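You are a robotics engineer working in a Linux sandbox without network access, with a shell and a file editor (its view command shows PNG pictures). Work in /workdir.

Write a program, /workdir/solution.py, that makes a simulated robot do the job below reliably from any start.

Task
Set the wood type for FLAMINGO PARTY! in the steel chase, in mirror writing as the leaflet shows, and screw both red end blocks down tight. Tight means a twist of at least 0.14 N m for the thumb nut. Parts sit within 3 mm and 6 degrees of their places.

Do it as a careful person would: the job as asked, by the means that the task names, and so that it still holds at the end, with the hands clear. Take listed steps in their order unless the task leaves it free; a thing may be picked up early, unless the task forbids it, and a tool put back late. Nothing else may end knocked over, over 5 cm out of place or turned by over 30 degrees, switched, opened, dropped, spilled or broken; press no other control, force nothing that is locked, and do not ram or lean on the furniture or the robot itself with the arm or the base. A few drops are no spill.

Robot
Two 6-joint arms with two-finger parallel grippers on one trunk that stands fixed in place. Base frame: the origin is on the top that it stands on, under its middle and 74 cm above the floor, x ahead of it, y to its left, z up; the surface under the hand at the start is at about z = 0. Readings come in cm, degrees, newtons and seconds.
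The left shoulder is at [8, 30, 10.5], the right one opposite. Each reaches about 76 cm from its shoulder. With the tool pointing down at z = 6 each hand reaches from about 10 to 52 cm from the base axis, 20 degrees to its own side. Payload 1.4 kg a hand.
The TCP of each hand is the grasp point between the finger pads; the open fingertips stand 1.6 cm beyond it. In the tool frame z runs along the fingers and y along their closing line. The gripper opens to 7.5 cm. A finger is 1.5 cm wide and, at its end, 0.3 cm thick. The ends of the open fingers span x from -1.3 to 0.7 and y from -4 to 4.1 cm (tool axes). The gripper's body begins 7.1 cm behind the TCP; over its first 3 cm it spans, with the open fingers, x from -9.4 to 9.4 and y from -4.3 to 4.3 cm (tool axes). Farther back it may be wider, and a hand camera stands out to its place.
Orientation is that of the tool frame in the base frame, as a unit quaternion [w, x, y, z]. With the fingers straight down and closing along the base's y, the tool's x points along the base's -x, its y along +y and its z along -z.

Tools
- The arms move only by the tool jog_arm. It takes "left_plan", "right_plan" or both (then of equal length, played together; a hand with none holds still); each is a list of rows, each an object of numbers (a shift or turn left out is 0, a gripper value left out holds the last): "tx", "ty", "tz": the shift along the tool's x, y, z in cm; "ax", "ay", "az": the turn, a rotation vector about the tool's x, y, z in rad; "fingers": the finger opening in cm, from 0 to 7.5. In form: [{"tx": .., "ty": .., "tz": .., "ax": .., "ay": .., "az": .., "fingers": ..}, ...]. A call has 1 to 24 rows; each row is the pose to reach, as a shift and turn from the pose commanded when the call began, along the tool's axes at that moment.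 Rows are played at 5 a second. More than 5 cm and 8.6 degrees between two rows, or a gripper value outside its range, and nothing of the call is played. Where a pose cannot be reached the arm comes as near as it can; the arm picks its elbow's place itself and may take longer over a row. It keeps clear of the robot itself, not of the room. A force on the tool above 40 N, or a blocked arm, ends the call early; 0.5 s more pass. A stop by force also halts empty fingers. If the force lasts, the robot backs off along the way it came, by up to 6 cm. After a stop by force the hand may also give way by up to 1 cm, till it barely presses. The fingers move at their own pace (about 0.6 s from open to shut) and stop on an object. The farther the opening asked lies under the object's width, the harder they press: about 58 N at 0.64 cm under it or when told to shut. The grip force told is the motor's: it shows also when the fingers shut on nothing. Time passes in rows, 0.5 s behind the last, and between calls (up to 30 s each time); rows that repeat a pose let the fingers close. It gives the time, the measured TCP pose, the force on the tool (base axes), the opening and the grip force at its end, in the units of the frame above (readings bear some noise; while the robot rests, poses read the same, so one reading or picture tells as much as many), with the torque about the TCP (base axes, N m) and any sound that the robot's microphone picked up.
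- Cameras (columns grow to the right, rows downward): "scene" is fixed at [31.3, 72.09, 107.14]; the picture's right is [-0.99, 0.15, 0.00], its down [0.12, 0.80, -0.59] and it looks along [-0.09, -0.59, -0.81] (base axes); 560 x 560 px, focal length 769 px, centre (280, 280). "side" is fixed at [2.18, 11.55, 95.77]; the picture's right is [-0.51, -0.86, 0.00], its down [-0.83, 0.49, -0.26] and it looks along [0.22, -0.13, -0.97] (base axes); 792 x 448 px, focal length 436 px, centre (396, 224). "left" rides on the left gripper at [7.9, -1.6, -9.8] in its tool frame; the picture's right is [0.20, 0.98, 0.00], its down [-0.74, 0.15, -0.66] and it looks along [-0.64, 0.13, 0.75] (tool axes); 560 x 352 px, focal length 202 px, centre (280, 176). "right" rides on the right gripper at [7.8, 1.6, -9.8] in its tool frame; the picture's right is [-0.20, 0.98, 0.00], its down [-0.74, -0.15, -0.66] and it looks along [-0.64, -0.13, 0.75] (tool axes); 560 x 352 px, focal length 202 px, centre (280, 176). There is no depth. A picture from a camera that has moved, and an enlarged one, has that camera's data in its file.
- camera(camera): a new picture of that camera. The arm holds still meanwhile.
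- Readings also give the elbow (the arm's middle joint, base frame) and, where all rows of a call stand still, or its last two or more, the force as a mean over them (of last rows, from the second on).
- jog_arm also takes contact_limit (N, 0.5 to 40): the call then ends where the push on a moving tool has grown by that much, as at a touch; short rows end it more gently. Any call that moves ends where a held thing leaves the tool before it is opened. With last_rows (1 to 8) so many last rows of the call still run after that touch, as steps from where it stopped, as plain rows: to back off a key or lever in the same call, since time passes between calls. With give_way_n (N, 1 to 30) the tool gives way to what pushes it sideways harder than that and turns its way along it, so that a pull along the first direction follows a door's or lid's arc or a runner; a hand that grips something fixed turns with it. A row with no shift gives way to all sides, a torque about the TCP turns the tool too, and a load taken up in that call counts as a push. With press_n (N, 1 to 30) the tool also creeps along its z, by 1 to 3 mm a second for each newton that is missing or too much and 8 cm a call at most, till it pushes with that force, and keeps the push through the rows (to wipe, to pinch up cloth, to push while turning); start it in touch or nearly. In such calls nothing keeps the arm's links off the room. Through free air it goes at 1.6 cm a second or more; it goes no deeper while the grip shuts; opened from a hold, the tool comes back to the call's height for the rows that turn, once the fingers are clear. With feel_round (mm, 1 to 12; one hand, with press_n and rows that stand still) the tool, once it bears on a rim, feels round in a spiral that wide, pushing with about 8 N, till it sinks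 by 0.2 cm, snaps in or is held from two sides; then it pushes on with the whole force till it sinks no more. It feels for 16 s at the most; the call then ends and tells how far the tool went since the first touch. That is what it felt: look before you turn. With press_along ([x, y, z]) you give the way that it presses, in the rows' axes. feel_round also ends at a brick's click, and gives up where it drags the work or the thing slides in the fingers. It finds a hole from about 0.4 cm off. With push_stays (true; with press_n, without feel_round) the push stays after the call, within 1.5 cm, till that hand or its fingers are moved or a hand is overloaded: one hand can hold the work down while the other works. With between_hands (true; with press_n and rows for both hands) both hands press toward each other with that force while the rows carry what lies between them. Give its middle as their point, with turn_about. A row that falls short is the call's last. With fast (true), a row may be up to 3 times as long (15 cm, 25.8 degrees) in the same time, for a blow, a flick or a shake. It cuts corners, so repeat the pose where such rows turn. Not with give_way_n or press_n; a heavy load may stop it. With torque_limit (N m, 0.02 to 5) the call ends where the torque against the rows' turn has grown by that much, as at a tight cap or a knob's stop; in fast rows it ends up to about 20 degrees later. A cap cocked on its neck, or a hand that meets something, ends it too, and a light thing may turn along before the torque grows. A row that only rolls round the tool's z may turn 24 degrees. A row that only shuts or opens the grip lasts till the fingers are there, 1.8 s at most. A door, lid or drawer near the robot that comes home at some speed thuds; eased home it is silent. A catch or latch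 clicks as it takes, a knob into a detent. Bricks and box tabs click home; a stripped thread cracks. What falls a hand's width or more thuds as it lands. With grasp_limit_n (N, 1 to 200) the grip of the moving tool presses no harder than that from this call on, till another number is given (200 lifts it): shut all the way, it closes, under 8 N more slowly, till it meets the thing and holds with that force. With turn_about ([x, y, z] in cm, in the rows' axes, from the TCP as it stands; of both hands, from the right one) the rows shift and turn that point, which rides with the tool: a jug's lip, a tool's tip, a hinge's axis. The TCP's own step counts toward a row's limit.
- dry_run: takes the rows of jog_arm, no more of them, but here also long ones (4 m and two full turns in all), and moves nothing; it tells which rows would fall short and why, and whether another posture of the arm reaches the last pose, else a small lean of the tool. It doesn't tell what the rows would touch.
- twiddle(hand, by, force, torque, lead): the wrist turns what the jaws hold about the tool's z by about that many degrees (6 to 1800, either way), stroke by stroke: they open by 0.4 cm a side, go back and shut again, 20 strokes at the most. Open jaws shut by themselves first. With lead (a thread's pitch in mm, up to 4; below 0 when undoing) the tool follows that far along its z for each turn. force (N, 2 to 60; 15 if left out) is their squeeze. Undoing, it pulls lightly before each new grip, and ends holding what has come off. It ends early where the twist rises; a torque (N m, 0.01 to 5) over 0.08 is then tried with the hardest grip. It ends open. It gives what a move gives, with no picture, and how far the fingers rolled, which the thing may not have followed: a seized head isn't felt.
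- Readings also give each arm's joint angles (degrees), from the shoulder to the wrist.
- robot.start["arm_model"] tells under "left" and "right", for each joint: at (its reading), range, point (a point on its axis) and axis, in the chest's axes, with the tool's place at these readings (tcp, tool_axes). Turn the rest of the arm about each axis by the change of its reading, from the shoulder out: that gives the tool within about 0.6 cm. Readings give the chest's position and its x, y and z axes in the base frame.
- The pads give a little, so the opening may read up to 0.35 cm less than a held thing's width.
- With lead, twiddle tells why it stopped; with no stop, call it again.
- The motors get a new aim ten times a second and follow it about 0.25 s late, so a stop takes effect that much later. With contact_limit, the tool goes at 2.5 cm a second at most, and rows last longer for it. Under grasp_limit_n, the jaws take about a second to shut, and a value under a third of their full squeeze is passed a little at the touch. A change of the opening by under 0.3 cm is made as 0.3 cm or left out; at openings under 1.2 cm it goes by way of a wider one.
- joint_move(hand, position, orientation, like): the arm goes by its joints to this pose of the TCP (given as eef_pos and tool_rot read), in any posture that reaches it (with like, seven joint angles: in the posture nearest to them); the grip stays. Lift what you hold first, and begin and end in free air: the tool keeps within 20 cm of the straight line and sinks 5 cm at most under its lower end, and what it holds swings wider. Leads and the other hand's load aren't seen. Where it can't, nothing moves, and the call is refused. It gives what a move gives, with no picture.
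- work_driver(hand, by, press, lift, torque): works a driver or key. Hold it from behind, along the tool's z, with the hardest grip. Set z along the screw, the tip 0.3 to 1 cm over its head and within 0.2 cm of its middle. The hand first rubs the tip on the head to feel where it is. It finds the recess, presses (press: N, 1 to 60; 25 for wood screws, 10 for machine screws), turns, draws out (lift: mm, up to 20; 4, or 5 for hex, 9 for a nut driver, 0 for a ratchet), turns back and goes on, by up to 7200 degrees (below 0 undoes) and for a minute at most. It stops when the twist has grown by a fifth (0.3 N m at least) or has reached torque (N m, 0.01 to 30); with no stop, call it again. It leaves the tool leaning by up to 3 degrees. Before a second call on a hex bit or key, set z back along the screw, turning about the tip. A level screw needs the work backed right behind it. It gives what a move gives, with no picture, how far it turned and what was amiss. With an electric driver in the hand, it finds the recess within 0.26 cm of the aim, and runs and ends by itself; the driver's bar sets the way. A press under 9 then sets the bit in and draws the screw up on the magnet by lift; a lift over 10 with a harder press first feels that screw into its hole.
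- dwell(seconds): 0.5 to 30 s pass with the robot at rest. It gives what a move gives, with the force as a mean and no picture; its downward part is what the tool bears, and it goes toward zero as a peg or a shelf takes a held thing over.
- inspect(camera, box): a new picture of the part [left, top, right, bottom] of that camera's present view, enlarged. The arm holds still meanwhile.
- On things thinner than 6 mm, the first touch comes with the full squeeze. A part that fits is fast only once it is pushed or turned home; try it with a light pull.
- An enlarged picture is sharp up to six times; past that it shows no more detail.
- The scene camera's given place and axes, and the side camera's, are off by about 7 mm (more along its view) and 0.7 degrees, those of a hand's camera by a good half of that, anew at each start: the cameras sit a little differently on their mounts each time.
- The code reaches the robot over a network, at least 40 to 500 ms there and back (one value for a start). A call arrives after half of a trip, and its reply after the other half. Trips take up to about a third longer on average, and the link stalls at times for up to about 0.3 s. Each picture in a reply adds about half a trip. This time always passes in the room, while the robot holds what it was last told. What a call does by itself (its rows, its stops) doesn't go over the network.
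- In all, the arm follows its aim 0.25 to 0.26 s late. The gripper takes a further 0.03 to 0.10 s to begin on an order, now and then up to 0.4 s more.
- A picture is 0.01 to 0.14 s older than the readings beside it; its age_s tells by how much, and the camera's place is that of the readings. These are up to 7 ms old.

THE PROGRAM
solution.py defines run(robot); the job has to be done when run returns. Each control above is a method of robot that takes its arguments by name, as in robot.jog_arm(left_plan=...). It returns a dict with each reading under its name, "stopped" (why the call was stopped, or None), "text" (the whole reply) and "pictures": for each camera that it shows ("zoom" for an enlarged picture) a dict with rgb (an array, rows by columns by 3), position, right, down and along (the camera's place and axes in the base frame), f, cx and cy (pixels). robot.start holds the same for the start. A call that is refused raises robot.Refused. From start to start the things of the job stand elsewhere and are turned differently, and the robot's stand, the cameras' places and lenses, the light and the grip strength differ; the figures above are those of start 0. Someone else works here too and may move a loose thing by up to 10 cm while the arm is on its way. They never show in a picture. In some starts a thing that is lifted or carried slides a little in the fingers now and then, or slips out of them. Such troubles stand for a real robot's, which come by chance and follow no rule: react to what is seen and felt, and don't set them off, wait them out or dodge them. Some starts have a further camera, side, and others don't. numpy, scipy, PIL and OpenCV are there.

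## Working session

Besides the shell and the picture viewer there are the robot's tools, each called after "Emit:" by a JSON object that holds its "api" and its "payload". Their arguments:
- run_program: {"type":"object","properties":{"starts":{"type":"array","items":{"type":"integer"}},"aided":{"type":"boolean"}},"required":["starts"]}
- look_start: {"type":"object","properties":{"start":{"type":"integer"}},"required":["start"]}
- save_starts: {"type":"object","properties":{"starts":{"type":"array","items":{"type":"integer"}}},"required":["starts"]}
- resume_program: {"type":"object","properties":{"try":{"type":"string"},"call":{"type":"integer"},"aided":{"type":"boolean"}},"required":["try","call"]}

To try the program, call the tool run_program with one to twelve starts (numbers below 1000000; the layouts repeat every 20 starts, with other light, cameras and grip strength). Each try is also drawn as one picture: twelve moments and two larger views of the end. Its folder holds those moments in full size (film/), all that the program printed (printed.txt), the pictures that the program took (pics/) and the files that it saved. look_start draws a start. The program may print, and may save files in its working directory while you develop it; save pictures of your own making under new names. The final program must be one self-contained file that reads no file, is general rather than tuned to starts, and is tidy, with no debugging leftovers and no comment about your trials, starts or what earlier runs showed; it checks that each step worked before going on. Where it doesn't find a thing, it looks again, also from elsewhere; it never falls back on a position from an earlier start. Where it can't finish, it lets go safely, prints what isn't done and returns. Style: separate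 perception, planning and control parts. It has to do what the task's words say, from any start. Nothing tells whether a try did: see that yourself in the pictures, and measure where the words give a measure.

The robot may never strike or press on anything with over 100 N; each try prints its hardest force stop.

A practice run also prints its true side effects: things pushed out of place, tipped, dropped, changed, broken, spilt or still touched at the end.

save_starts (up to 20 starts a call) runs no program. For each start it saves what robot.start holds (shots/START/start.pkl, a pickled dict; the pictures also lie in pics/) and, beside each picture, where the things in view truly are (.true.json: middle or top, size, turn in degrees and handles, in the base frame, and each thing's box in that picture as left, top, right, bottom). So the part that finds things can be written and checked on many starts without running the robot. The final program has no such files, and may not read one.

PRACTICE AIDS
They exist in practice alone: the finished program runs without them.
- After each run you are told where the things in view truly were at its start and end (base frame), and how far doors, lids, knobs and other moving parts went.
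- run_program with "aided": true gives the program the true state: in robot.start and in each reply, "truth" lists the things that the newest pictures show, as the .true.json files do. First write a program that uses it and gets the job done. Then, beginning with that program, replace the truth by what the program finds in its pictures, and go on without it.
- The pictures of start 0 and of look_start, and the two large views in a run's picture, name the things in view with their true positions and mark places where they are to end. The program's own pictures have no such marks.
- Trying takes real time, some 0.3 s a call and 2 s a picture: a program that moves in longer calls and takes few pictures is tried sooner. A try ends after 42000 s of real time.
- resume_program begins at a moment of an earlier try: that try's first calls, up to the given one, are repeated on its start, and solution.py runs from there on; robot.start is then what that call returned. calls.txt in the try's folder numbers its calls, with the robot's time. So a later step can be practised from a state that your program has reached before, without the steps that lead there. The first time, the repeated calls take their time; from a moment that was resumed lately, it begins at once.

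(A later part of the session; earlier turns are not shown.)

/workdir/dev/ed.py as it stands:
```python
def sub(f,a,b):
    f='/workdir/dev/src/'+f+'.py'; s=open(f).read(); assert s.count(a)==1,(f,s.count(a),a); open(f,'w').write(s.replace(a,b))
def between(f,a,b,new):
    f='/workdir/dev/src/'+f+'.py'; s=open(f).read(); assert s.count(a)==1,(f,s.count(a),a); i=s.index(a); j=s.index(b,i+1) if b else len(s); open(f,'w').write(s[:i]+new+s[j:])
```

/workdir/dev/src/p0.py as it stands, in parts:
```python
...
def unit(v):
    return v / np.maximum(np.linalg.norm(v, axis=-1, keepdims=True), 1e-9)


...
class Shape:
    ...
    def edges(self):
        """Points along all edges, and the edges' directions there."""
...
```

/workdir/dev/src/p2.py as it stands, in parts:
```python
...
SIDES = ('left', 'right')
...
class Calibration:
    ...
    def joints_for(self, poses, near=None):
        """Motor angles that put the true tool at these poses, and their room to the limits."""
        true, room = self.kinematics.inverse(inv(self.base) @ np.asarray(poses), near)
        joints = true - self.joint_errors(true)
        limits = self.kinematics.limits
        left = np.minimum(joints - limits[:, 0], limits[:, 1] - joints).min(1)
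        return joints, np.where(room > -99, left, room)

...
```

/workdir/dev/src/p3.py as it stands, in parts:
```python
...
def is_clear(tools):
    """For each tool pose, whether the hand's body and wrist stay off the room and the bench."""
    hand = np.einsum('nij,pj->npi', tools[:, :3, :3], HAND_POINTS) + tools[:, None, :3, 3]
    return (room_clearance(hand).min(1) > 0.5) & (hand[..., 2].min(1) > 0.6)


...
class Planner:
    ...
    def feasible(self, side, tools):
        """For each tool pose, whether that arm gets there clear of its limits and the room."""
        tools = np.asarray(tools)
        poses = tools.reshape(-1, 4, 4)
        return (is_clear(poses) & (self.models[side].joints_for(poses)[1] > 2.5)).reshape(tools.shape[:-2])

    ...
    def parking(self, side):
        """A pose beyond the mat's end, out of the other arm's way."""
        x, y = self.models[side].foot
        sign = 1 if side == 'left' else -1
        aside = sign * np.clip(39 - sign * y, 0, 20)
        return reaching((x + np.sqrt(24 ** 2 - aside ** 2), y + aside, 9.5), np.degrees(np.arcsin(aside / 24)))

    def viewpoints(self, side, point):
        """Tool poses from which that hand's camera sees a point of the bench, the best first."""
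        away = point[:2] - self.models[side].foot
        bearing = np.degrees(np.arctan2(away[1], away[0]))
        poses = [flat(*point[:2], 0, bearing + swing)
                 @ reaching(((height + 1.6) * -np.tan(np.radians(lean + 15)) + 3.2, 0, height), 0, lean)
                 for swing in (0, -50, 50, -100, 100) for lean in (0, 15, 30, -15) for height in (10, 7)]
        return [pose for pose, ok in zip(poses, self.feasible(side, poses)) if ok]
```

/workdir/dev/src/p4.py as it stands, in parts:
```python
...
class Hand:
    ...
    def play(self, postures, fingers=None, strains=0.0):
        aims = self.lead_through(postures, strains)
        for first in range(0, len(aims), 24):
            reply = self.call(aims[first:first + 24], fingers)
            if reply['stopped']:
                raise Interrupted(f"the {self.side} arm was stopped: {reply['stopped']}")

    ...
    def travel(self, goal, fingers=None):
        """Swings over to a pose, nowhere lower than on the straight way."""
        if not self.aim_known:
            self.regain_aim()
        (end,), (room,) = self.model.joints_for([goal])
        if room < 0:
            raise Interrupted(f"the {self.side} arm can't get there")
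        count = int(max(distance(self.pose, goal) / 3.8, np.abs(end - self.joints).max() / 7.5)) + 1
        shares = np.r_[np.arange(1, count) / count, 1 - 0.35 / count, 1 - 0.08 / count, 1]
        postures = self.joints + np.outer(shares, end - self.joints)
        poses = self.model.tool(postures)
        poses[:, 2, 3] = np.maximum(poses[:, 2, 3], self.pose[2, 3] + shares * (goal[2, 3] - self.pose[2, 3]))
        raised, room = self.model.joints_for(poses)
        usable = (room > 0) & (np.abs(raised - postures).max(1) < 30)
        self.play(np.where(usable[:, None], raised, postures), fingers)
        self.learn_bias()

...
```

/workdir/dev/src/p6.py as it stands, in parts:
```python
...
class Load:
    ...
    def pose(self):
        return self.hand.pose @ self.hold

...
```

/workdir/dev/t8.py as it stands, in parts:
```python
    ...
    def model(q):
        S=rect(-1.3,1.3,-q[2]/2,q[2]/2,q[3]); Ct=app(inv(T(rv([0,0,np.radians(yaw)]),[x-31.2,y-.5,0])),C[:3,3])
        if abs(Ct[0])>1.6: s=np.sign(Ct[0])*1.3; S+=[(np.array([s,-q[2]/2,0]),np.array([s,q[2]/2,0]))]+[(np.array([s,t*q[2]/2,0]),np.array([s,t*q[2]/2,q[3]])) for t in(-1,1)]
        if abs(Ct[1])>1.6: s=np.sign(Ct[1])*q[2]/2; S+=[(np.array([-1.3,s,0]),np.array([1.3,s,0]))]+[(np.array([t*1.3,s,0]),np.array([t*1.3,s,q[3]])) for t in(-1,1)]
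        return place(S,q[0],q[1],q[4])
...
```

```bash
cd /workdir/dev; cat src/p5.py src/p2.py
```

```text
# ======================================================================================
# Looking around
# ======================================================================================

class Scout:
    """Takes the cameras where they are needed and keeps the bench's model up to date."""
    FIRST_SIGHTS = {'left': ((-8, 25), (3, 22), (2, 6)), 'right': ((-9, -27), (3, -22), (0, -5))}
    MORE_SIGHTS = [(x, y) for y in (0, -14, 14, -28, 28, -42) for x in (-6, 10, -20)]

    def __init__(self, arms, eyes, planner, bench):
        self.arms, self.eyes, self.planner, self.bench = arms, eyes, planner, bench
        self.chase_lost = True
        self.chase_seen = False     # in the last view

    def get_bearings(self):
        """Lets each hand learn where it is, over its half of the mat, and finds the chase."""
        for side in SIDES:
            self.eyes.take_in(side, self.eyes.robot.start['pictures'][side])
        for side in SIDES:
            sights, sightings = self.FIRST_SIGHTS[side], {-1: [], 1: []}
            for count, sight in enumerate([*sights, *self.MORE_SIGHTS]):
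                if (count < len(sights) or sightings) and self.look_at(np.array(sight), [side]):
                    self.eyes.check_fingertips(self.arms.hands[side], sightings)
        if self.chase_lost:
            self.look_for_chase()

    def look_for_chase(self):
        self.chase_lost = True
        if not self.search(lambda: not self.chase_lost, [(0, 0)]):
            raise GiveUp("the chase can't be found")

    def go_over(self, point, sides=SIDES, earlier=()):
        """Takes a hand's camera over a point, on another side of it than those earlier views.

        Gives that hand's side, or None if none gets there.
        """
        def cost(side, rank, pose):
            effort = 3 * self.planner.awkwardness(side, pose) + (side != self.arms.busy_side)
            if not earlier:
                return effort + rank
            ray = unit((pose @ self.arms.hands[side].model.mount)[:3, 3] - np.r_[point[:2], 0])
            change = min(np.linalg.norm(unit(ray[:2]) - unit(view.pose[:2, 3] - point[:2])) for view in earlier)
            return effort - 6 * change + 15 * abs(ray[2] - 0.83)

        options = [(side, rank, pose) for side in sides
                   for rank, pose in enumerate(self.planner.viewpoints(side, point)[:None if earlier else 4])]
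        for side, _, pose in sorted(options, key=lambda option: cost(*option))[:12]:
            hand = self.arms.use(side)
            if hand.can_reach(pose):
                hand.rise()
                hand.travel(pose, fingers=None if hand.is_shut else 7.5)
                return side
        return None

    def look_at(self, point, sides=SIDES):
        """Notes what a hand's camera sees from over a point. False if none gets there."""
        side = self.go_over(point, sides)
        if side is not None:
            self.survey(side, near=point)
        return side is not None

    def walk_round(self, point):
        """Views of a point from up to three sides; each is given while the camera is still there."""
        views = []
        for _ in range(3):
            side = self.go_over(point, earlier=views)
            if side is not None:
                views.append(self.look(side))
                yield views[-1]

    def examine(self, part):
        """Finds out how a part lies that has gone astray, or that it isn't there."""
        closeups = [self.eyes.closeup(part.centre, part.shape.radius + 2, 40)
                    for view in self.walk_round(part.centre) if view.located]
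        self.bench.forget(part)
        if closeups:
            found = reconstruct(closeups, self.bench, part)
            if any(is_new(closeup, found, self.bench.fixed()) for closeup in closeups):
                self.bench.note(found)

    def see_seated(self, shape, place):
        """The part at that place in the chase as the last view has it, or None if it isn't there."""
        pose = self.bench.chase @ place
        closeup = self.eyes.closeup(apply(pose, shape.middle), shape.radius + 0.4, 70)
        part = fit_seated(behind_type(closeup, self.bench, shape, pose), shape, pose)
        highest = NUT_START + 0.25 if shape is NUT else CHASE_FLOOR + 0.4
        fits = part.quality > SEATED_FIT[shape.body] and part.pose[2, 3] < highest and tilt_of(part.pose) < 8
        return part if fits else None

    def proofread(self):
        """Checks the rows that are still open. False if that has brought up more to do."""
        bench = self.bench
        rows = [row for row in map(bench.row, ROW_X) if row and row[-1][0] is not END_BLOCK]
        doubtful = sum(rows, [])
        if not doubtful:
            return True
        for view in self.walk_round(apply(bench.chase, np.mean([place[:3, 3] for _, place in doubtful], 0))):
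            doubtful = [entry for entry in doubtful if not (view.located and self.see_seated(*entry))]
            if not doubtful:
                return True
        self.look_at(apply(bench.chase, doubtful[0][1][:3, 3]))     # something may just lie on top
        for row in [] if bench.strays() else rows:
            while row and any(entry is row[-1] for entry in doubtful):
                bench.unbook(row.pop())
        return not bench.strays()

    def look(self, camera):
        """A new view, which also tells where the chase stands now."""
        view, bench = self.eyes.look(camera), self.bench
        pose = None
        if camera in SIDES and view.located:
            pose = find_chase(view) if self.chase_lost else fit_chase(view, bench.chase)
        self.chase_seen = pose is not None
        if self.chase_seen:
            bench.chase, self.chase_lost = pose, False
        return view

    def survey(self, camera, near=None, but=None):
        """Looks through a camera and brings the list of loose parts up to date.

        Doubtful parts near the given point are made out anew.
        """
        view, bench = self.look(camera), self.bench

        def plain(point):
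            if camera in SIDES and self.arms.hands[camera].is_shut:
                load = apply(self.arms.hands[camera].pose, Z * FINGER_REACH)
                if np.linalg.norm(view.project(point) - view.project(load)) < 3.5 * view.scale(load):
                    return False
            return view.shows(point, 1.5) and view.scale(point) > 4.5 and view.elevation(point) > 33

        for part in bench.loose:
            if part is not but and plain(part.centre) and view.located:
                close = near is not None and np.linalg.norm(part.centre[:2] - near[:2]) < 9
                if camera in SIDES and is_gone(view, part) or close and bench.is_doubtful(part):
                    bench.forget(part)
        for colour, shapes in SHAPES_BY_COLOUR.items():
            for point in spots(view, colour, bench.parts())[:10]:
                if plain(point) and all(np.linalg.norm(part.centre[:2] - point[:2]) > 1.2 for part in bench.loose):
                    closeup = self.eyes.closeup(point, shapes[0].radius + 0.6, 32)
                    part = recognise(closeup, bench, colour, point)
                    if part.quality > 0.45 and is_new(closeup, part, bench.fixed()):
                        bench.note(part)

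    def search(self, found, hints=()):
        """Looks from more and more places, first at the hinted ones, till found() holds."""
        fixed_cameras = [camera for camera in self.eyes.robot.start['pictures'] if camera not in SIDES]
        for sight in [*hints, *fixed_cameras, *self.MORE_SIGHTS]:
            if found():
                break
            if isinstance(sight, str):
                self.arms.park()
                self.survey(sight)
            else:
                self.look_at(np.array(sight))
        return found()

    def find(self, shape, last_seen):
        """Makes sure that a loose part of that kind is known."""
        bench, visited = self.bench, []

        def found():
            while not bench.of_kind(shape):
                unclear = [part for part in bench.loose if part.shape.body == shape.body and bench.is_doubtful(part)
                           and all(np.linalg.norm(part.centre - place) > 2 for place in visited)]
                if not unclear:
                    return False
                visited.append(min(unclear, key=lambda part: abs(part.shape.width - shape.width)).centre)
                self.look_at(visited[-1])
            return True

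        if last_seen is not None and len(bench.of_kind(shape)) < bench.wanted(shape):
            self.look_at(last_seen)
        if not self.search(found):
            raise GiveUp(f"the {shape.name} can't be found")


# ======================================================================================
# Arm models: kinematics, and what the cameras teach about the true arms
# ======================================================================================

SIDES = ('left', 'right')
FINGER_REACH = 1.6                      # fingertips beyond the TCP
FINGERTIP_CORNER = (0.62, 0.12, 1.55)   # what the hand's camera sees: x, y beyond the pad, z


class Kinematics:
    """One arm as its motors see it, in the base frame. Works on many postures at once."""
    JOINTS = [0, 1, 3, 4, 5, 6]

    def __init__(self, start, side):
        model = start['arm_model'][side]
        chest = np.array(start['chest position'], float)
        self.home, self.limits, points, axes = (np.array(model[key], float)[self.JOINTS]
                                                for key in ('at', 'range', 'point', 'axis'))
        self.points, self.axes = points + chest, unit(axes)
        left, _, right = np.linalg.svd(np.array(model['tool_axes'], float).T)
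        self.home_tool = frame(left @ right, model['tcp'] + chest)
        self.generators = np.zeros((6, 4, 4))
        for generator, point, axis in zip(self.generators, self.points, self.axes):
            generator[:3] = np.c_[skew(axis), np.cross(point, axis)]

    def forward(self, joints):
        """Tool poses, and the joints' twists as columns."""
        angles = np.radians(joints - self.home)[..., None, None]
        pose = np.broadcast_to(np.eye(4), angles.shape[:-3] + (4, 4))
        twists = []
        for i, generator in enumerate(self.generators):
            axis = pose[..., :3, :3] @ self.axes[i]
            point = pose[..., :3, :3] @ self.points[i] + pose[..., :3, 3]
            twists.append(np.concatenate([np.cross(point, axis), axis], -1))
            angle = angles[..., i, :, :]
            pose = pose @ (np.eye(4) + np.sin(angle) * generator
                           + (1 - np.cos(angle)) * generator @ generator)
        return pose @ self.home_tool, np.stack(twists, -1)

    def tool(self, joints):
        return self.forward(joints)[0]

    def inverse(self, goals, near=None):
        """Joints for each pose, and how far they stay from their limits (negative: no way)."""
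        goals = np.asarray(goals)
        joints = np.tile(self.home if near is None else near, (len(goals), 1))
        if near is None:
            wrists = goals[:, :3, 3] + goals[:, :3, :3] @ apply(inv(self.home_tool), self.points[5])
            bearing = np.degrees(np.arctan2(*(wrists - self.points[0]).T[1::-1]))
            heading = np.degrees(np.arctan2(-goals[:, 0, 1], goals[:, 1, 1]))
            joints[:, 0] = self.axes[0, 2] * bearing
            joints[:, 5] = self.axes[5, 2] * wrap(heading - bearing)
        lever = 15.0
        for _ in range(25):
            poses, twists = self.forward(joints)
            spin = Rotation.from_matrix(goals[:, :3, :3] @ poses[:, :3, :3].swapaxes(1, 2))
            error = np.c_[goals[:, :3, 3] - poses[:, :3, 3], lever * spin.as_rotvec()]
            if np.abs(error).max() < 1e-3:
                break
            linear = twists[:, :3] + np.cross(twists[:, 3:], poses[:, :3, 3:], axis=1)
            jacobian = np.concatenate([linear, lever * twists[:, 3:]], 1)
            normal = jacobian.swapaxes(1, 2) @ jacobian + 0.2 * np.eye(6)
            step = np.degrees(np.linalg.solve(normal, jacobian.swapaxes(1, 2) @ error[..., None]))
            joints += step[..., 0] / np.maximum(1, np.abs(step).max(1) / 25)
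        room = np.minimum(joints - self.limits[:, 0], self.limits[:, 1] - joints).min(1)
        return joints, np.where(np.abs(error).max(1) < 0.02, room, -99.0)


class Calibration:
    """A Kalman filter for where one arm's fingers and camera truly are in the world.

    Its state holds a step of the base's pose, steady offsets and passing play of the joints,
    the sag of shoulder and elbow, and a step of the camera on its mount.
    """
    BASE, OFFSET, PLAY, SAG, MOUNT = (slice(*ends) for ends in
                                      ((0, 6), (6, 12), (12, 18), (18, 20), (20, 26)))
    PLAY_SIGMA = np.radians(0.13)

    def __init__(self, kinematics, told_camera, base):
        self.kinematics, self.rough_base = kinematics, base
        self.rough_mount = inv(kinematics.home_tool) @ told_camera
        self.state = np.zeros(26)
        self.covariance = np.diag(np.r_[spread((1.5, 1.5, 0.15), (0.1, 0.1, 1.5)),
                                        np.radians([1.8] * 6), [self.PLAY_SIGMA] * 6,
                                        np.radians([1.0] * 2), spread(0.4, 0.45)] ** 2)
        self.last_joints = kinematics.home

    @property
    def base(self):
        return self.rough_base @ exp6(self.state[self.BASE])

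    @property
    def foot(self):
        """Where the arm stands."""
        return apply(self.base, self.kinematics.points[0])[:2]

    @property
    def mount(self):
        return self.rough_mount @ exp6(self.state[self.MOUNT])

    def loads(self, joints):
        """For each joint, its share of the two sags: how far out the hand hangs from it."""
        tool, twists = self.kinematics.forward(joints)
        sinking = -(twists[..., 2, :] + np.cross(twists[..., 3:, :], tool[..., :3, 3:], axis=-2)[..., 2, :])
        return sinking[..., None] * np.eye(6)[:, 1:3] / 30

    def joint_errors(self, joints):
        return np.degrees(self.state[self.OFFSET] + self.state[self.PLAY]
                          + self.loads(joints) @ self.state[self.SAG])

    def tool(self, joints):
        return self.base @ self.kinematics.tool(joints + self.joint_errors(joints))

    def joints_for(self, poses, near=None):
        """Motor angles that put the true tool at these poses, and their room to the limits."""
        true, room = self.kinematics.inverse(inv(self.base) @ np.asarray(poses), near)
        joints = true - self.joint_errors(true)
        limits = self.kinematics.limits
        left = np.minimum(joints - limits[:, 0], limits[:, 1] - joints).min(1)
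        return joints, np.where(room > -99, left, room)

    def camera(self, joints):
        """The camera's expected pose, and how a step of the state moves it."""
        tool, twists = self.kinematics.forward(joints + self.joint_errors(joints))
        to_camera = adjoint(inv(tool @ self.mount))
        by_joint = to_camera @ twists
        jacobian = np.c_[to_camera, by_joint, by_joint, by_joint @ self.loads(joints), np.eye(6)]
        return self.base @ tool @ self.mount, jacobian

    def expect(self, joints):
        """Lets the play fade over the way since the last look; gives the camera's pose and doubt."""
        kept = np.ones(26)
        kept[self.PLAY] = np.exp(-np.abs(joints - self.last_joints) / 6 - 0.05)
        self.last_joints = joints
        self.state *= kept
        self.covariance = self.covariance * np.outer(kept, kept) + np.diag(1 - kept ** 2) * self.PLAY_SIGMA ** 2
        pose, jacobian = self.camera(joints)
        return pose, jacobian @ self.covariance @ jacobian.T

    def correct(self, miss, jacobian, noise, gate):
        doubt = np.linalg.inv(jacobian @ self.covariance @ jacobian.T + noise)
        if miss @ doubt @ miss > gate:
            return False
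        gain = self.covariance @ jacobian.T @ doubt
        self.state += gain @ miss
        self.covariance -= gain @ jacobian @ self.covariance
        return True

    def saw_camera_at(self, joints, pose, information):
        expected, jacobian = self.camera(joints)
        noise = 4 * np.linalg.inv(information) + np.diag(spread(0.01, 0.03) ** 2)
        return self.correct(log6(inv(expected) @ pose), jacobian, noise, 150)

    def saw_fingertip(self, corner, direction):
        """Takes in where the camera, at a focal length of one, has a point given in the tool frame."""
        own = Camera((1, 1), 1.0, (0, 0), self.mount)
        jacobian = np.zeros((2, 26))
        jacobian[:, self.MOUNT] = -own.pull(np.eye(4), np.array([corner] * 2), np.eye(2)) @ adjoint(own.pose)
        noise = np.eye(2) * (0.025 * own.scale(corner)) ** 2
        return self.correct(direction - own.project(corner), jacobian, noise, 30)
```

```bash
cd /workdir/dev; cat src/p6.py; cat t61.py; cat lib.py
```

```text
# ======================================================================================
# The job
# ======================================================================================

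NUT_TORQUE = 0.2        # N m; well over the 0.14 that count as tight
RETRY_STEPS = ((0, 0, 0), (0, 0.1, 0), (0.12, 0, 2), (-0.12, 0, -2))    # across and along the row, turn


@dataclass
class Load:
    """A part in a hand."""
    hand: Hand
    shape: Shape
    hold: np.ndarray    # its pose in the tool

    @property
    def span(self):
        return span_of(self.shape, squared(self.hold, self.shape))

    @property
    def is_held(self):
        return self.hand.has(self.span)

    @property
    def pose(self):
        return self.hand.pose @ self.hold

    def tool_for(self, pose):
        return pose @ inv(self.hold)

    def above(self, pose):
        return lifted(self.tool_for(pose), self.shape, self.hold)

    def pin(self, eye, point, axes):
        """Moves the belief along the line of sight, which a picture leaves open, to agree with a point."""
        ray = unit(self.pose[:3, 3] - eye)
        slide = (point - self.pose[:3, 3])[axes] @ ray[axes] / (ray[axes] @ ray[axes] + 0.01)
        self.hold = inv(self.hand.pose) @ shift(*ray * np.clip(slide, -0.45, 0.45)) @ self.pose


class Job:
    def __init__(self, robot):
        pictures = robot.start['pictures']
        mat = find_mat(pictures.values())
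        if mat is None:
            mat = find_mat(robot.camera(camera=name)['pictures'][name] for name in pictures)
        if mat is None:
            raise GiveUp("the cutting mat isn't to be seen")
        hands = {side: Hand(robot, side, inv(mat)) for side in SIDES}
        self.bench = Bench()
        self.planner = Planner(self.bench, {side: hand.model for side, hand in hands.items()})
        self.arms = Arms(hands, self.planner)
        self.eyes = Eyes(robot, hands, inv(mat))
        self.scout = Scout(self.arms, self.eyes, self.planner, self.bench)
        self.load = None
        self.last_seen = None   # where the part in question was last
        self.left_at = None     # the place in the chase at which it was let go
        self.tried = []         # the tool poses in which it was to be taken
        self.upset = False      # whether something went wrong near the set type

    def run(self):
        self.persist(self.scout.get_bearings)
        for _ in range(2 * len(seats_in_order())):
            if self.planner.open_seats():
                self.persist(self.install_next)
        if self.planner.open_seats():
            raise GiveUp("the type doesn't stay in place")
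        self.persist(self.arms.park)

    def persist(self, step, *arguments):
        """Starts a step anew for as long as there is hope for it."""
        for attempt in range(24):
            try:
                if attempt:
                    self.recover()
                return step(*arguments)
            except Interrupted as reason:
                trouble = reason
        raise GiveUp(trouble)

    def recover(self):
        """Brings the busy hand up into free air, and notices if it has lost its part."""
        load = self.load
        if load is not None:
            load.hand.grip(0)
            if not load.is_held:
                self.last_seen, self.load = load.pose[:3, 3], None
        if self.arms.busy_side is not None:
            hand = self.arms.hands[self.arms.busy_side]
            self.upset |= self.bench.beside_chase(hand.pose[:3, 3]) < 2
            if self.load is None and hand.is_shut:
                hand.grip(hand.width + 0.9)
            hand.rise()

    def withdraw(self):
        """Lets go of the load and takes both hands away, as far as that can be done."""
        with suppress(Interrupted, GiveUp):
            self.recover()
            if self.load is not None:
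                self.put_aside(np.eye(4))
        with suppress(Interrupted):
            if self.load is not None:
                self.set_down(self.bench.fallen(self.load.shape, self.load.pose).pose)
            self.arms.park()

    def install_next(self):
        shape, seat = self.planner.open_seats()[0]
        if self.load is not None:
            self.put_aside(seat)
        if self.left_at is None:
            self.scout.find(shape, self.last_seen)
            if (self.upset or shape is END_BLOCK and not self.tried) and not self.bench.strays():
                self.upset = False
                if not self.scout.proofread():
                    raise Interrupted('the type has been upset')
            self.fetch(shape, seat)
            if self.load.shape is not shape:
                raise Interrupted(f'the {self.load.shape.name} is in the way')
            self.bring_to_seat(seat)
        if shape is NUT:
            self.tighten()
        else:
            stand_off = apply(inv(self.bench.chase @ seat), self.check_seat(shape).pose[:3, 3])[1]
            self.left_at = shift(y=max(stand_off, 0)) @ self.left_at
        self.bench.book(shape, self.left_at)
        self.last_seen, self.left_at, self.tried = None, None, []

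    # ---- fetching ----

    def choose_grasp(self, shape, seat):
        """The best grasp of a part of that kind, or of one that is in its way."""
        wanted = self.bench.of_kind(shape)
        beside = [part for part in self.bench.loose if part.quality > GOOD_FIT and part not in wanted
                  and any(distance(part.pose, other.pose) < 5 for other in wanted)]
        for parts in (self.bench.strays()[-1:], wanted, beside):
            options = [(grasp.cost + 2 * (part.shape is not shape) + (not part.certain)
                        + 2 * sum(is_near(tool, grasp.tool, 1.5, 6) for tool in self.tried), grasp, part)
                       for part in parts for grasp in self.planner.grasps(part, seat, self.arms.busy_side)]
            options = sorted(options, key=lambda option: option[0])[:40]
            for margin, (_, grasp, part) in product((0.5, 0), options):
                if self.arms.use(grasp.side).can_reach(grasp.hover, grasp.above, grasp.tool, margin=margin):
                    self.tried.append(grasp.tool)
                    return grasp, part
        for part in wanted:
            self.last_seen = part.centre
            self.bench.forget(part)
        raise Interrupted(f'no hand can take the {shape.name}')

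    def approach(self, shape, seat):
        """Takes a hand over the part to fetch. Gives the grasp, and the part as seen from there."""
        for part in dict.fromkeys(self.bench.of_kind(shape) + self.bench.strays()[-1:]):
            if self.bench.is_astray(part):
                self.last_seen = part.centre
                self.scout.examine(part)
        grasp, part = self.choose_grasp(shape, seat)
        if not part.may_be(shape):
            shape = part.shape
        hand = self.arms.use(grasp.side)
        hand.rise()
        hand.travel(grasp.hover, fingers=max(grasp.opening, 4.5))
        self.last_seen = part.centre
        self.scout.survey(hand.side, but=part)
        closeup = self.eyes.closeup(part.centre, shape.radius + 0.8, 60)
        self.bench.forget(part)
        seen, astray = identify(closeup, self.bench, part), self.bench.is_astray(part)
        if seen.quality <= GOOD_FIT - 0.2 * astray or not (astray or is_new(closeup, seen, self.bench.fixed())):
            raise Interrupted(f"the {shape.name} isn't where it was")
        self.bench.note(seen)
        if seen.shape is not shape and seen.is_upright and not astray:
            raise Interrupted(f'the {seen.shape.name} was taken for the {shape.name}')
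        options = [option for option in self.planner.grasps(seen, seat, hand.side) if option.side == hand.side
                   and option.cost < grasp.cost + 2 and is_near(option.tool, grasp.tool, 2, 15)]
        if not options:
            raise Interrupted(f'the {shape.name} needs another grasp')
        return min(options, key=lambda option: option.cost + angle_between(option.tool, grasp.tool) / 2), seen

    def fetch(self, shape, seat):
        grasp, part = self.approach(shape, seat)
        hand, shape = self.arms.hands[grasp.side], part.shape
        hand.glide((grasp.above, 3), fingers=grasp.opening)
        if not hand.descend(grasp.above, grasp.tool):
            raise Interrupted(f"the fingers didn't get round the {shape.name}")
        load = Load(hand, shape, squared(top_first(inv(hand.pose) @ part.pose, shape), shape))
        hand.grip(0)
        if not load.is_held:
            raise Interrupted(f"the fingers didn't shut on the {shape.name}")
        self.bench.forget(part)
        self.load = load
        hand.glide((grasp.above, 3), (grasp.hover, 2))

    def carry_over(self, pose):
        """Takes the load over a pose, and looks how it lies in the fingers by then."""
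        load = self.load
        load.hand.travel(load.above(pose))
        self.inspect_load()

    def inspect_load(self):
        load = self.load
        self.scout.look(load.hand.side)
        if not load.is_held:
            raise Interrupted(f'the {load.shape.name} has slipped out')
        closeup = self.eyes.closeup(apply(load.pose, load.shape.middle), load.shape.radius + 0.3, 80)
        part = fit_held(behind_type(closeup, self.bench, load.shape, load.pose), load.hand.pose, load.shape, load.hold)
        if part.quality > 0.45:
            load.hold = inv(load.hand.pose) @ part.pose

    def let_go(self, gap):
        load = self.load
        load.hand.relax()
        load.hand.grip(load.span + 2 * gap)
        self.last_seen, self.load = load.pose[:3, 3], None
        load.hand.rise()

    def put_aside(self, seat):
        """Leaves the load on the mat, where it can be taken in a better way."""
        load = self.load
        hand = self.arms.use(load.hand.side)
        places = self.planner.stopovers(hand.side, load.shape, load.hold, seat, load.pose[:3, 3])
        pose = next((pose for pose in islice(places, 40)
                     if hand.can_reach(load.above(pose), load.tool_for(pose))), None)
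        if pose is None:
            raise GiveUp(f'there is no place to put the {load.shape.name} down')
        self.carry_over(pose)
        self.set_down(pose)

    def set_down(self, pose):
        load = self.load
        tool = load.tool_for(pose)
        load.hand.glide((shift(z=0.7) @ tool, 3), (shift(z=-0.2) @ tool, 3))
        self.bench.note(self.bench.fallen(load.shape, pose))
        self.let_go(0.7)

    # ---- seating ----

    def bring_to_seat(self, seat):
        """Puts the load in its place in the chase and lets go."""
        load = self.load
        hand, shape = load.hand, load.shape
        insert = {NUT: self.onto_stud, END_BLOCK: self.thread_on}.get(shape, self.slide_in)
        for across, along, angle in RETRY_STEPS:
            goal = self.planner.goal(hand.side, shape, load.hold, seat)
            if goal is None or not self.arms.use(hand.side).can_reach(load.above(goal), load.tool_for(goal)):
                break
            place = inv(self.bench.chase) @ goal
            self.carry_over(goal)
            if self.eyes.wide.located and not self.scout.chase_seen:
                self.scout.look_for_chase()
            elif self.planner.suits(shape, load.hold, HOLD_SLACK):
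                if insert(shift(across, along) @ place @ turn(Z, angle) if shape.body == 'wood' else place):
                    self.left_at = place
                    return self.let_go(0.45)
                self.scout.look_for_chase()
        raise Interrupted(f"the {shape.name} doesn't go into its place as it is held")

    def is_down(self):
        return self.load.pose[2, 3] < CHASE_FLOOR + 0.35

    def slide_in(self, place):
        """Dips one edge of a block into its row, finds the wall with it, and packs the block."""
        load, hand, chase = self.load, self.load.hand, self.bench.chase
        across, along, up = chase[:3, :3].T
        x, y, z = place[:3, 3]
        entry = shift(y=max(self.bench.row_end(x) + load.shape.width / 2 - y, 0) + ENTRY_GAP) @ place
        tilted = turn(Y, -ENTRY_TILT, entry[:3, 3] - X * TYPE_LENGTH / 2) @ entry

        def dipped(short, depth):
            """The tool's pose with that edge so short of the wall, and so far below the wall's top."""
            return load.tool_for(chase @ shift(short, 0, CHASE_TOP - z - depth) @ tilted)

        hand.glide((dipped(0.38, -1.5), 3), (dipped(0.38, -0.5), 2))
        hand.settle(dipped(0.38, -0.5), 0.15)
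        level, home = load.tool_for(chase @ entry), load.tool_for(chase @ place)
        hand.push((dipped(0.38, 0.35), 3, -0.3 * up),
                  (dipped(0.12, 0.4), 3, -0.5 * up - 3 * across),
                  (dipped(0, 0.45), 4, -0.5 * up - 3.5 * across),
                  (level, 5, -2 * up - 2.5 * across),
                  (level, 2, -2 * up))
        if not self.is_down():
            return False
        hand.push((level, 1, -up), (home, 3, -up - along), (home, 3, -up - 3 * along))
        return True

    def is_on_stud(self, place):
        """Looks whether the load has the stud in its hole, or rests on top of it."""
        load = self.load
        load.hand.relax()
        self.inspect_load()
        taken = load.pose[2, 3] < STUD_TOP - 0.33
        top = np.r_[apply(self.bench.chase, place[:3, 3])[:2], STUD_TOP]
        load.pin(self.eyes.wide.pose[:3, 3], top, [0, 1] if taken else [2])
        return taken

    def onto_stud(self, place):
        """Lowers the load's hole onto the stud. Each miss is seen, and made up for in the next go."""
        load, hand = self.load, self.load.hand
        drift = np.zeros(2)
        for _ in range(7):
            tool = shift(*-drift) @ load.tool_for(self.bench.chase @ shift(z=STUD_TOP - place[2, 3]) @ place)
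            hand.glide((shift(z=0.4) @ tool, 3))
            hand.settle(shift(z=0.4) @ tool, 0.13, tries=2)
            hand.glide((shift(z=-0.2) @ tool, 3), (shift(z=-0.85) @ tool, 3))
            if self.is_on_stud(place):
                return True
            drift = 0.5 * (drift + np.clip(hand.pose[:2, 3] - tool[:2, 3], -0.3, 0.3))
            hand.glide((shift(z=0.4) @ hand.pose, 1))
        return False

    def thread_on(self, place):
        """Puts an end block over its stud, and rocks it down into its row."""
        load, hand = self.load, self.load.hand
        if not self.onto_stud(shift(y=0.05) @ place):
            return False
        for angle in (0, 2.5, 5):
            hand.push(*[(load.tool_for(self.bench.chase @ place @ turn(Z, share * angle)), rows, -2.5 * Z)
                        for share, rows in ((0, 4), (1, 3), (-1, 6), (0, 3))[:4 if angle else 2]])
            if self.is_down() or self.is_on_stud(place) and self.is_down():
                return True
        return False

    def tighten(self):
        """Screws the nut that sits on its stud down, till two strokes in a row meet the torque."""
        seated = self.left_at[2, 3]
        height, stops, turned = NUT_START, 0, False
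        for _ in range(16):
            nut = self.look_at_seat(NUT, height - seated) if turned else self.check_seat(NUT, height - seated)
            height = height if nut is None else nut.pose[2, 3]
            if stops >= 2 and height < seated + 0.2:
                return
            tips = np.r_[apply(self.bench.chase, self.left_at[:3, 3])[:2], max(height + 0.25, seated + 0.4)]
            stroke = self.planner.stroke(tips, self.arms.busy_side)
            if stroke is None:
                raise GiveUp('no hand can turn a thumb nut')
            side, first, last = stroke
            tool = reaching(tips, first)
            if side != self.arms.busy_side:     # that hand has to see the nut for itself first
                self.arms.use(side).travel(shift(z=2) @ tool, fingers=NUT_OPENING)
            elif stops:
                stops = stops + 1 if self.turn_nut(tool, 40) else 0
            else:
                stops, turned = int(any(self.turn_nut(tool, first - last) for _ in range(4))), True
        raise GiveUp("a thumb nut doesn't come tight")

    def turn_nut(self, tool, degrees):
        """One stroke from that pose on. True if it met the torque."""
        hand, above = self.arms.hands[self.arms.busy_side], shift(z=1.2) @ tool
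        hand.travel(above, fingers=NUT_OPENING)
        if not hand.descend(above, tool):
            raise Interrupted("the fingers didn't get round a thumb nut")
        hand.grip(0)
        if not hand.has(2 * NUT_RADIUS):
            raise Interrupted("the fingers didn't shut on a thumb nut")
        tight = hand.twist(degrees, NUT_TORQUE)
        hand.grip(NUT_OPENING)
        hand.rise(above[2, 3])
        return tight

    def look_at_seat(self, shape, rise):
        """The part that was left in the chase, if need be as seen from elsewhere, or None."""
        place = shift(z=rise) @ self.left_at
        self.scout.look(self.arms.busy_side)
        part = self.scout.see_seated(shape, place)
        if part is not None:
            return part
        self.scout.look_for_chase()
        views = self.scout.walk_round(apply(self.bench.chase, place[:3, 3]))
        return next(filter(None, (self.scout.see_seated(shape, place) for _ in views)), None)

    def check_seat(self, shape, rise=0.0):
        part = self.look_at_seat(shape, rise)
        if part is None:
            self.left_at = None
            raise Interrupted(f"the {shape.name} isn't in its place")
        return part


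def run(robot):
    job = None
    try:
        job = Job(robot)
        job.run()
    except GiveUp as reason:
        print(f'Stopped: {reason}.')
        left = job.planner.open_seats() if job else seats_in_order()
        print('Not in place or not tight:', ', '.join(shape.name for shape, _ in left) or 'none')
        if job:
            job.withdraw()
from lib import *
import sys
for run in sys.argv[1:]:
    r=Run(run); ck=stream(rundir(run)+'/ckpt.pkl'); j,_=offline(run,ck[-1][0]); out=[]
    for side in SIDES:
        h=j.arms.hands[side]; K=h.kinematics
        def told(d):
            w,x,y,z=d[f'{side}_tool_rot']; return frame(Rotation.from_quat([x,y,z,w]).as_matrix(),d[f'{side}_eef_pos'])
        C=told(r.start); q=K.home
        for n,c in enumerate(r.calls):
            if c and c[0]=='jog_arm' and f'{side}_plan' in c[1]:
                rows=np.array([C@exp6(np.array([row[k] for k in ('tx','ty','tz','ax','ay','az')])) for row in c[1][f'{side}_plan']])
                T=h.model.base@rows
                hand=np.einsum('nij,pj->npi',T[:,:3,:3],HAND_POINTS)+T[:,None,:3,3]
                cl=room_clearance(hand).min(1)
                if cl.min()<0.5: i=cl.argmin(); out.append(f'{n}{side[0]} {cl.min():.1f} (end {cl[-1]:.1f}) {pf(T[i])}')
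                C=told(c[2])
    print(run,out)
import glob,os,pickle,time,json,sys
_d=os.path.dirname(os.path.abspath(__file__))
for _f in sorted(glob.glob(_d+'/src/p*.py')): exec(compile(open(_f).read(),_f,'exec'))
from mont import mont
np.set_printoptions(precision=2,suppress=True,linewidth=200)
def overlay(v,parts,chase=None):
    im=np.clip(v.rgb,0,255).astype(np.uint8).copy()
    for p in parts:
        d=v.draw(p.shape,p.pose); e=(cv2.dilate(d,np.ones((2,2)))!=cv2.erode(d,np.ones((2,2)))); im[e]=(0,255,255)
    if chase is not None:
        for u in v.project(apply(chase,CHASE_POINTS)).clip(-9e3,9e3): cv2.circle(im,(int(u[0]+.5),int(u[1]+.5)),1,(255,0,255),-1)
    return im
def show(p): return f'{p.shape.name} q{p.quality:.2f} e{p.evidence:.1f} {p.pose[:3,3]} yaw {yaw_of(p.pose):.1f} tilt {tilt_of(p.pose):.1f}'
SH={s.name:s for v in SHAPES_BY_COLOUR.values() for s in v}
def stream(path):
    out=[]
    with open(path,'rb') as f:
        while True:
            try: out.append(pickle.load(f))
            except EOFError: return out
def rundir(r): return r if '/' in r else f'/workdir/runs/{r}'
class Run:
    def __init__(s,r):
        L=stream(rundir(r)+'/calls.pkl'); s.start=L[0]; s.calls=[None]+[c for c in L[1:] if not isinstance(c[2],str)]; s.name=r
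        try: s.cases=stream(rundir(r)+'/cases.pkl')
        except FileNotFoundError: s.cases=[]
    def pic(s,n):
        p=dict(list(s.calls[n][2]['pictures'].values())[0]); p['rgb']=cv2.imdecode(p['rgb'],1); return p
    def unpack(s,x):
        if isinstance(x,tuple) and x and isinstance(x[0],str):
            if x[0]=='shape': return SH[x[1]]
            if x[0]=='part': return Part(SH[x[1]],x[2],x[3],0,*x[4:])
            if x[0]=='bench': return Bench(x[1],[s.unpack(p) for p in x[2]],[(SH[n],p) for n,p in x[3]])
        return x
    def get(s,*names):
        for name,n,pose,gain,A,r in s.cases:
            if name in names and n: yield name,n,View(s.pic(n),pose,gain),[s.unpack(a) for a in A],s.unpack(r)

def crop(v,parts,point,r=2.6,size=240):
    im=overlay(v,parts); z=size/2/r/v.scale(point); o=size/2-z*v.project(point)
    return cv2.warpAffine(im,np.c_[z*np.eye(2),o],(size,size),flags=cv2.INTER_LINEAR)

class _Dummy:
    class Refused(Exception): pass
def offline(run,n):
    """Job as it was at a checkpoint, without a robot."""
    r=_Dummy(); folder=rundir(run)+'/'
    with open(folder+'calls.pkl','rb') as f: r.start=pickle.load(f)
    d=[d for k,d in stream(folder+'ckpt.pkl') if k<=n][-1]
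    j=Job(r); b=j.bench
    for s,(h,m) in d['hands'].items(): j.arms.hands[s].__dict__.update(h); j.arms.hands[s].model.__dict__.update(m)
    j.__dict__.update(d['job']); j.arms.__dict__.update(d['arms']); b.chase=d['chase']
    b.loose=[Part(SH[n],**p) for n,p in d['loose']]; b.seated=[(SH[n],p) for n,p in d['seated']]
    l=d['load']; j.load=l and Load(j.arms.hands[l[0]],SH[l[1]],l[2])
    return j,d['args'][-1]
def pf(v):
    P=v if v[2,2]>0 else v@FINGERS_DOWN
    return '[%.2f %.2f %.2f y%.1f t%.1f]'%(*v[:3,3],yaw_of(P),tilt_of(P))
```

```bash
cd /workdir/dev; cp -r src src_bak7; python - <<'E'
from ed import *
sub('p4','''        """Swings over to a pose, nowhere lower than on the straight way."""''','''        """Swings over to a pose, nowhere lower than on the straight way, and round the room's edges."""''')
sub('p4','''        raised, room = self.model.joints_for(poses)
        usable = (room > 0) & (np.abs(raised - postures).max(1) < 30)
        self.play(np.where(usable[:, None], raised, postures), fingers)
''','''        inwards = np.zeros_like(poses)
        inwards[:, :2, 3] = unit(self.model.foot - poses[:, :2, 3]) * np.sin(np.pi * shares)[:, None]
        poses = max((poses + cm * inwards for cm in range(0, 9, 2)), key=lambda way: is_clear(way).sum())
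        detour, room = self.model.joints_for(poses)
        usable = (room > 0) & (np.abs(detour - postures).max(1) < 30)
        self.play(np.where(usable[:, None], detour, postures), fingers)
''')
sub('p3','''        return [pose for pose, ok in zip(poses, self.feasible(side, poses)) if ok]
''','''        other, = set(SIDES) - {side}
        other_arm = np.array([self.models[other].foot, self.parking(other)[:2, 3]])
        return [pose for pose, ok in zip(poses, self.feasible(side, poses))
                if ok and np.linalg.norm(other_arm - pose[:2, 3], axis=1).min() > 20]
''')
E
grep -n "def find_chase" -A48 src/p1.py; cat e0.py harness.py
```

```text
421:def find_chase(view):
422-    """Looks for the chase all over the mat; both of its ends have to be in the picture."""
423-    filled = view.colours['steel'] + view.colours['red'] + unexplained(view, 'wood', [])
424-    plan = view.from_above(filled.clip(0, 1) - view.colours['green'], CHASE_TOP, -MAT_HALF, MAT_HALF, PLAN_STEP)
425-    rough, cover = find_rectangle(plan, -MAT_HALF, CHASE_HALF, range(-40, 41, 2))
426-    return fit_chase(view, rough, 1.0, need_end=True) if cover > 0.4 else None
427-
428-
429-def judge(views, shape, pose):
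430-    """The part at that pose, with how well the pictures agree."""
431-    scale, verdicts = 40, []
432-    for view in views:
433-        patch = Patch(view, shape, apply(pose, shape.middle), 1.3 * shape.radius + 0.2, scale)
434-        cover = patch.coverage(shape, pose)
435-        (body, mark), (body_area, mark_area) = (cover * patch.matches).sum((0, 1)), cover.sum((0, 1))
436-        quality = (body + mark) / (body_area + mark_area + 1)
437-        if unit(apply(inv(pose), view.pose[:3, 3]))[2] > 0.35:      # the face shows, and has to fit
438-            quality = min(quality, (mark + 20) / (mark_area + 20) + 0.4)
439-        verdicts.append((quality, (cover * patch.votes).sum() / scale ** 2))
440-    return Part(shape, pose, *np.mean(verdicts, 0))
441-
442-
443-def match_edges(view, shape, pose, reach, usable):
444-    """Finds those of a part's usable edges that should show in a view; None if hardly any do."""
445-    points, directions = (column[usable] for column in shape.edges)
446-    drawn = view.draw(shape, pose)
447-    pixels, normals = view.across(apply(pose, points), directions @ pose[:3, :3].T)
448-    behind, ahead = (drawn[view.index(pixels + k * normals)] for k in (-1.6, 1.6))
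449-    visible = (behind != ahead) & ~view.hidden[view.index(pixels)]
450-    if visible.sum() < 12:
451-        return None
452-    points, pixels, normals = points[visible], pixels[visible], normals[visible]
453-    sides = {name: 1.0 * (behind[visible] == label) - (ahead[visible] == label)
454-             for name, label in ((shape.body, BODY), (shape.mark, MARK))}
455-    offsets, found = find_edges(view, pixels, normals, sides, reach)
456-    targets = (pixels * normals).sum(1) + offsets
457-    return Matches(view, points[found], normals[found], targets[found])
458-
459-
460-def fit_part(views, shape, guess, freedom, slack=0.3, usable=slice(None)):
461-    """Moves a part from a guess till its edges lie on those in the pictures."""
462-    pose, first = guess, max(3, np.ceil(slack * views[0].scale(apply(guess, shape.middle))))
463-    for reach in (first, max(3, first // 1.5), max(3, first // 3), 3, 2):
464-        matches = [match_edges(view, shape, pose, reach, usable) for view in views]
465-        pose = improve_pose(pose, list(filter(None, matches)), reach / 4, guess, freedom)
466-    return judge(views, shape, pose)
467-
468-
469-def shortlist(view, point, candidates, slack, count):



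# ---------------------------------------------------------------- development harness
import pickle as _pk, time as _tm, traceback as _tb, types as _ty
np.set_printoptions(precision=2,suppress=True,linewidth=250)
_out=None; _R=None
def _fmt(v):
    if isinstance(v,Part): return f'<{v.shape.name}{"" if v.certain else "?"} q{v.quality:.2f} {_fmt(v.pose)}>'
    if isinstance(v,Shape): return v.name
    if isinstance(v,Grasp): return f'G({v.side} c{v.cost:.1f} d{v.direct:d} o{v.opening:.1f} {_fmt(v.tool)})'
    if isinstance(v,Hand): return v.side
    if isinstance(v,View): return f'V{int(v.located)}'
    if isinstance(v,np.ndarray) and v.shape==(4,4):
        P=v if v[2,2]>0 else v@FINGERS_DOWN
        return '[%.2f %.2f %.2f y%.1f t%.1f]'%(*v[:3,3],yaw_of(P),tilt_of(P))
    if isinstance(v,(tuple,list)): return '('+' '.join(_fmt(x) for x in v[:6])+')'
    if isinstance(v,float): return f'{v:.2f}'
    if callable(v) or isinstance(v,(Bench,Job,Eyes,Planner,Scout)): return ''
    return str(v)
def LOG(*a):
    if _out: print(f'#{_R.n} t{_R.t:.0f}',*[_fmt(x) for x in a],file=_out,flush=True)
class _Logged:
    def __init__(s,robot):
        s._r=robot; s.start=robot.start; s.Refused=robot.Refused; s.n=0; s.t=0; s.truth=None
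        s.f=open('calls.pkl','wb'); _pk.dump(dict(robot.start),s.f)
    def __getattr__(s,name):
        def f(**kw):
            try: r=getattr(s._r,name)(**kw)
            except s.Refused as e:
                _pk.dump((name,kw,str(e)),s.f); s.f.flush(); LOG('REFUSED',name,str(e)[:200]); raise
            s.n+=1; s.t=r.get('t',s.t); s.truth=r.get('truth',s.truth); d=dict(r)
            d['pictures']={k:{**p,'rgb':cv2.imencode('.png',np.ascontiguousarray(p['rgb']),[cv2.IMWRITE_PNG_COMPRESSION,1])[1]} for k,p in r.get('pictures',{}).items()}
            _pk.dump((name,kw,d),s.f); s.f.flush()
            if r.get('stopped') or any('of reach' in k or 'short' in k for k in r) or name=='twiddle' or 'feel_round' in kw or 'torque_limit' in kw or 'sound' in r['text']: LOG('  !',name,r.get('stopped'),{k:v for k,v in r.items() if not k.startswith(('left_','right_','chest','text','pictures','truth','stopped')) and k!='t' and 'allow' not in k},*([r['left_torque'],r['right_torque']] if 'torque_limit' in kw else []))
            return r
        return f
def _trace(owner,name,args=True,post=None):
    fn=owner[name] if isinstance(owner,dict) else getattr(owner,name,None)
    if fn is None: return
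    def w(*a,**k):
        try: r=fn(*a,**k)
        except (Interrupted,GiveUp) as e:
            if not getattr(e,'told',0): e.told=1; LOG(name,'RAISED',repr(e))
            raise
        if post: post(r,*a,**k)
        else: LOG(name,*(a if args else ()),'->',r)
        return r
    if isinstance(owner,dict): owner[name]=w
    else: setattr(owner,name,w)
def _moved(r,h,*legs,**k):
    g=legs[-1][0]; LOG('   glide',h,g,'err',h.pose[:3,3]-g[:3,3],np.degrees(log6(h.pose@inv(g))[3:]).round(1),'F',h.force,'w',h.width)
def _cases():
    f=open('cases.pkl','wb'); G=globals(); of=View.__init__
    def tagged(v,*a):
        of(v,*a); v.n=_R.n
    View.__init__=tagged
    def pack(x):
        if isinstance(x,Shape): return ('shape',x.name)
        if isinstance(x,Part): return ('part',x.shape.name,x.pose,x.quality,x.certain)
        if isinstance(x,Bench): return ('bench',x.chase,[pack(p) for p in x.loose],[(s.name,p) for s,p in x.seated])
        return x
    def hook(n):
        fn=G[n]
        def w(v,*a,**k):
            A=[pack(x) for x in a]; r=fn(v,*a,**k); _pk.dump((n,v.n,v.pose,v.gain,A,pack(r)),f); f.flush(); return r
        G[n]=w
    for n in ('recognise','identify','fit_held','fit_seated','find_fingertip','fit_chase'): hook(n)
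    rc=G['reconstruct']
    def w(views,b,p):
        A=[[(v.n,v.pose,v.gain) for v in views],pack(b),pack(p)]; r=rc(views,b,p); _pk.dump(('reconstruct',views[0].n,views[0].pose,views[0].gain,A,pack(r)),f); f.flush(); return r
    G['reconstruct']=w
def _install():
    G=globals(); _cases()
    for n in ('recognise','reconstruct','identify','fit_held','fit_seated'): _trace(G,n,False)
    _trace(G,'find_chase',False); _trace(G,'fit_chase',False); _trace(G,'find_fingertip',False)
    _trace(Hand,'glide',post=_moved); _trace(Hand,'travel',post=lambda r,h,g,**k:_moved(r,h,(g,1)))
    _trace(Hand,'push',post=lambda r,h,*l:_moved(r,h,*l))
    _trace(Hand,'twist',post=lambda r,h,d,t:LOG('   twist',h,d,r,h.width,h.pose))
    _trace(Hand,'grip',post=lambda r,h,o,*n:LOG('   grip',h,o,'w',h.width,h.pose))
    _trace(Eyes,'take_in',post=lambda r,e,c,p:LOG('  look',c,r,*([e.hands[c].pose] if c in e.hands else [])))
    _trace(Eyes,'check_fingertips',post=lambda r,e,h,s:LOG('fingertips',list(s),h.model.state[20:23],np.degrees(h.model.state[23:])))
    for n in ('choose_grasp','fetch','put_aside','bring_to_seat','slide_in','thread_on','onto_stud','look_at_seat','recover','withdraw')+TRACE: _trace(Job,n)
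    for n in ('look_at','find','proofread'): _trace(Scout,n)
    _trace(Bench,'unbook'); _trace(Bench,'book',post=lambda r,b,s,p:LOG('install',s,p))
    for n in ('fetch','bring_to_seat'): _checkpointed(n)
TRACE=()
_SH={s.name:s for v in SHAPES_BY_COLOUR.values() for s in v}
def _plain(o): return {k:v for k,v in o.__dict__.items() if isinstance(v,(np.ndarray,np.generic,float,int,bool,str,type(None)))}
def _checkpointed(name):
    fn=getattr(Job,name)
    def w(j,*a):
        b=j.bench; l=j.load
        d=dict(hands={s:(_plain(h),_plain(h.model)) for s,h in j.arms.hands.items()},job=_plain(j),scout=_plain(j.scout),arms=_plain(j.arms),gains=j.eyes.gains,chase=b.chase,
          loose=[(p.shape.name,_plain(p)) for p in b.loose],seated=[(s.name,p) for s,p in b.seated],load=l and (l.hand.side,l.shape.name,l.hold),args=[x.name if isinstance(x,Shape) else x for x in a],name=name)
        with open('ckpt.pkl','ab') as f: _pk.dump((_R.n,d),f)
        LOG('CKPT',name,*a[:1]); return fn(j,*a)
    setattr(Job,name,w)
def resumed(robot,run,n):
    import os
    folder=f'/workdir/runs/{run}/'
    with open(folder+'calls.pkl','rb') as f: robot.start=_pk.load(f)
    robot.f.seek(0); robot.f.truncate(); _pk.dump(robot.start,robot.f)
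    with open(folder+'ckpt.pkl','rb') as f:
        while True:
            k,d=_pk.load(f)
            if k==n: break
    j=Job(robot); b=j.bench
    for s,(h,m) in d['hands'].items(): j.arms.hands[s].__dict__.update(h); j.arms.hands[s].model.__dict__.update(m)
    j.__dict__.update(d['job']); j.scout.__dict__.update(d.get('scout',{'chase_lost':False})); j.arms.__dict__.update(d['arms']); j.eyes.gains=d['gains']; b.chase=d['chase']
    b.loose=[Part(_SH[n],**{k:v for k,v in p.items()}) for n,p in d['loose']]; b.seated=[(_SH[n],p) for n,p in d['seated']]
    l=d['load']; j.load=l and Load(j.arms.hands[l[0]],_SH[l[1]],l[2])
    return j,d['args'][-1]
_run0=run
def main(robot): return _run0(robot)
def run(robot):
    global _out,_R
    _out=open('trace.txt','w'); _R=_Logged(robot); _install(); t=_tm.process_time()
    try: main(_R)
    except Exception: s=_tb.format_exc(); LOG(s); print(s.strip().split('\n')[-1][:200])
    print('calls',_R.n,'t',_R.t,'cpu',round(_tm.process_time()-t))
```

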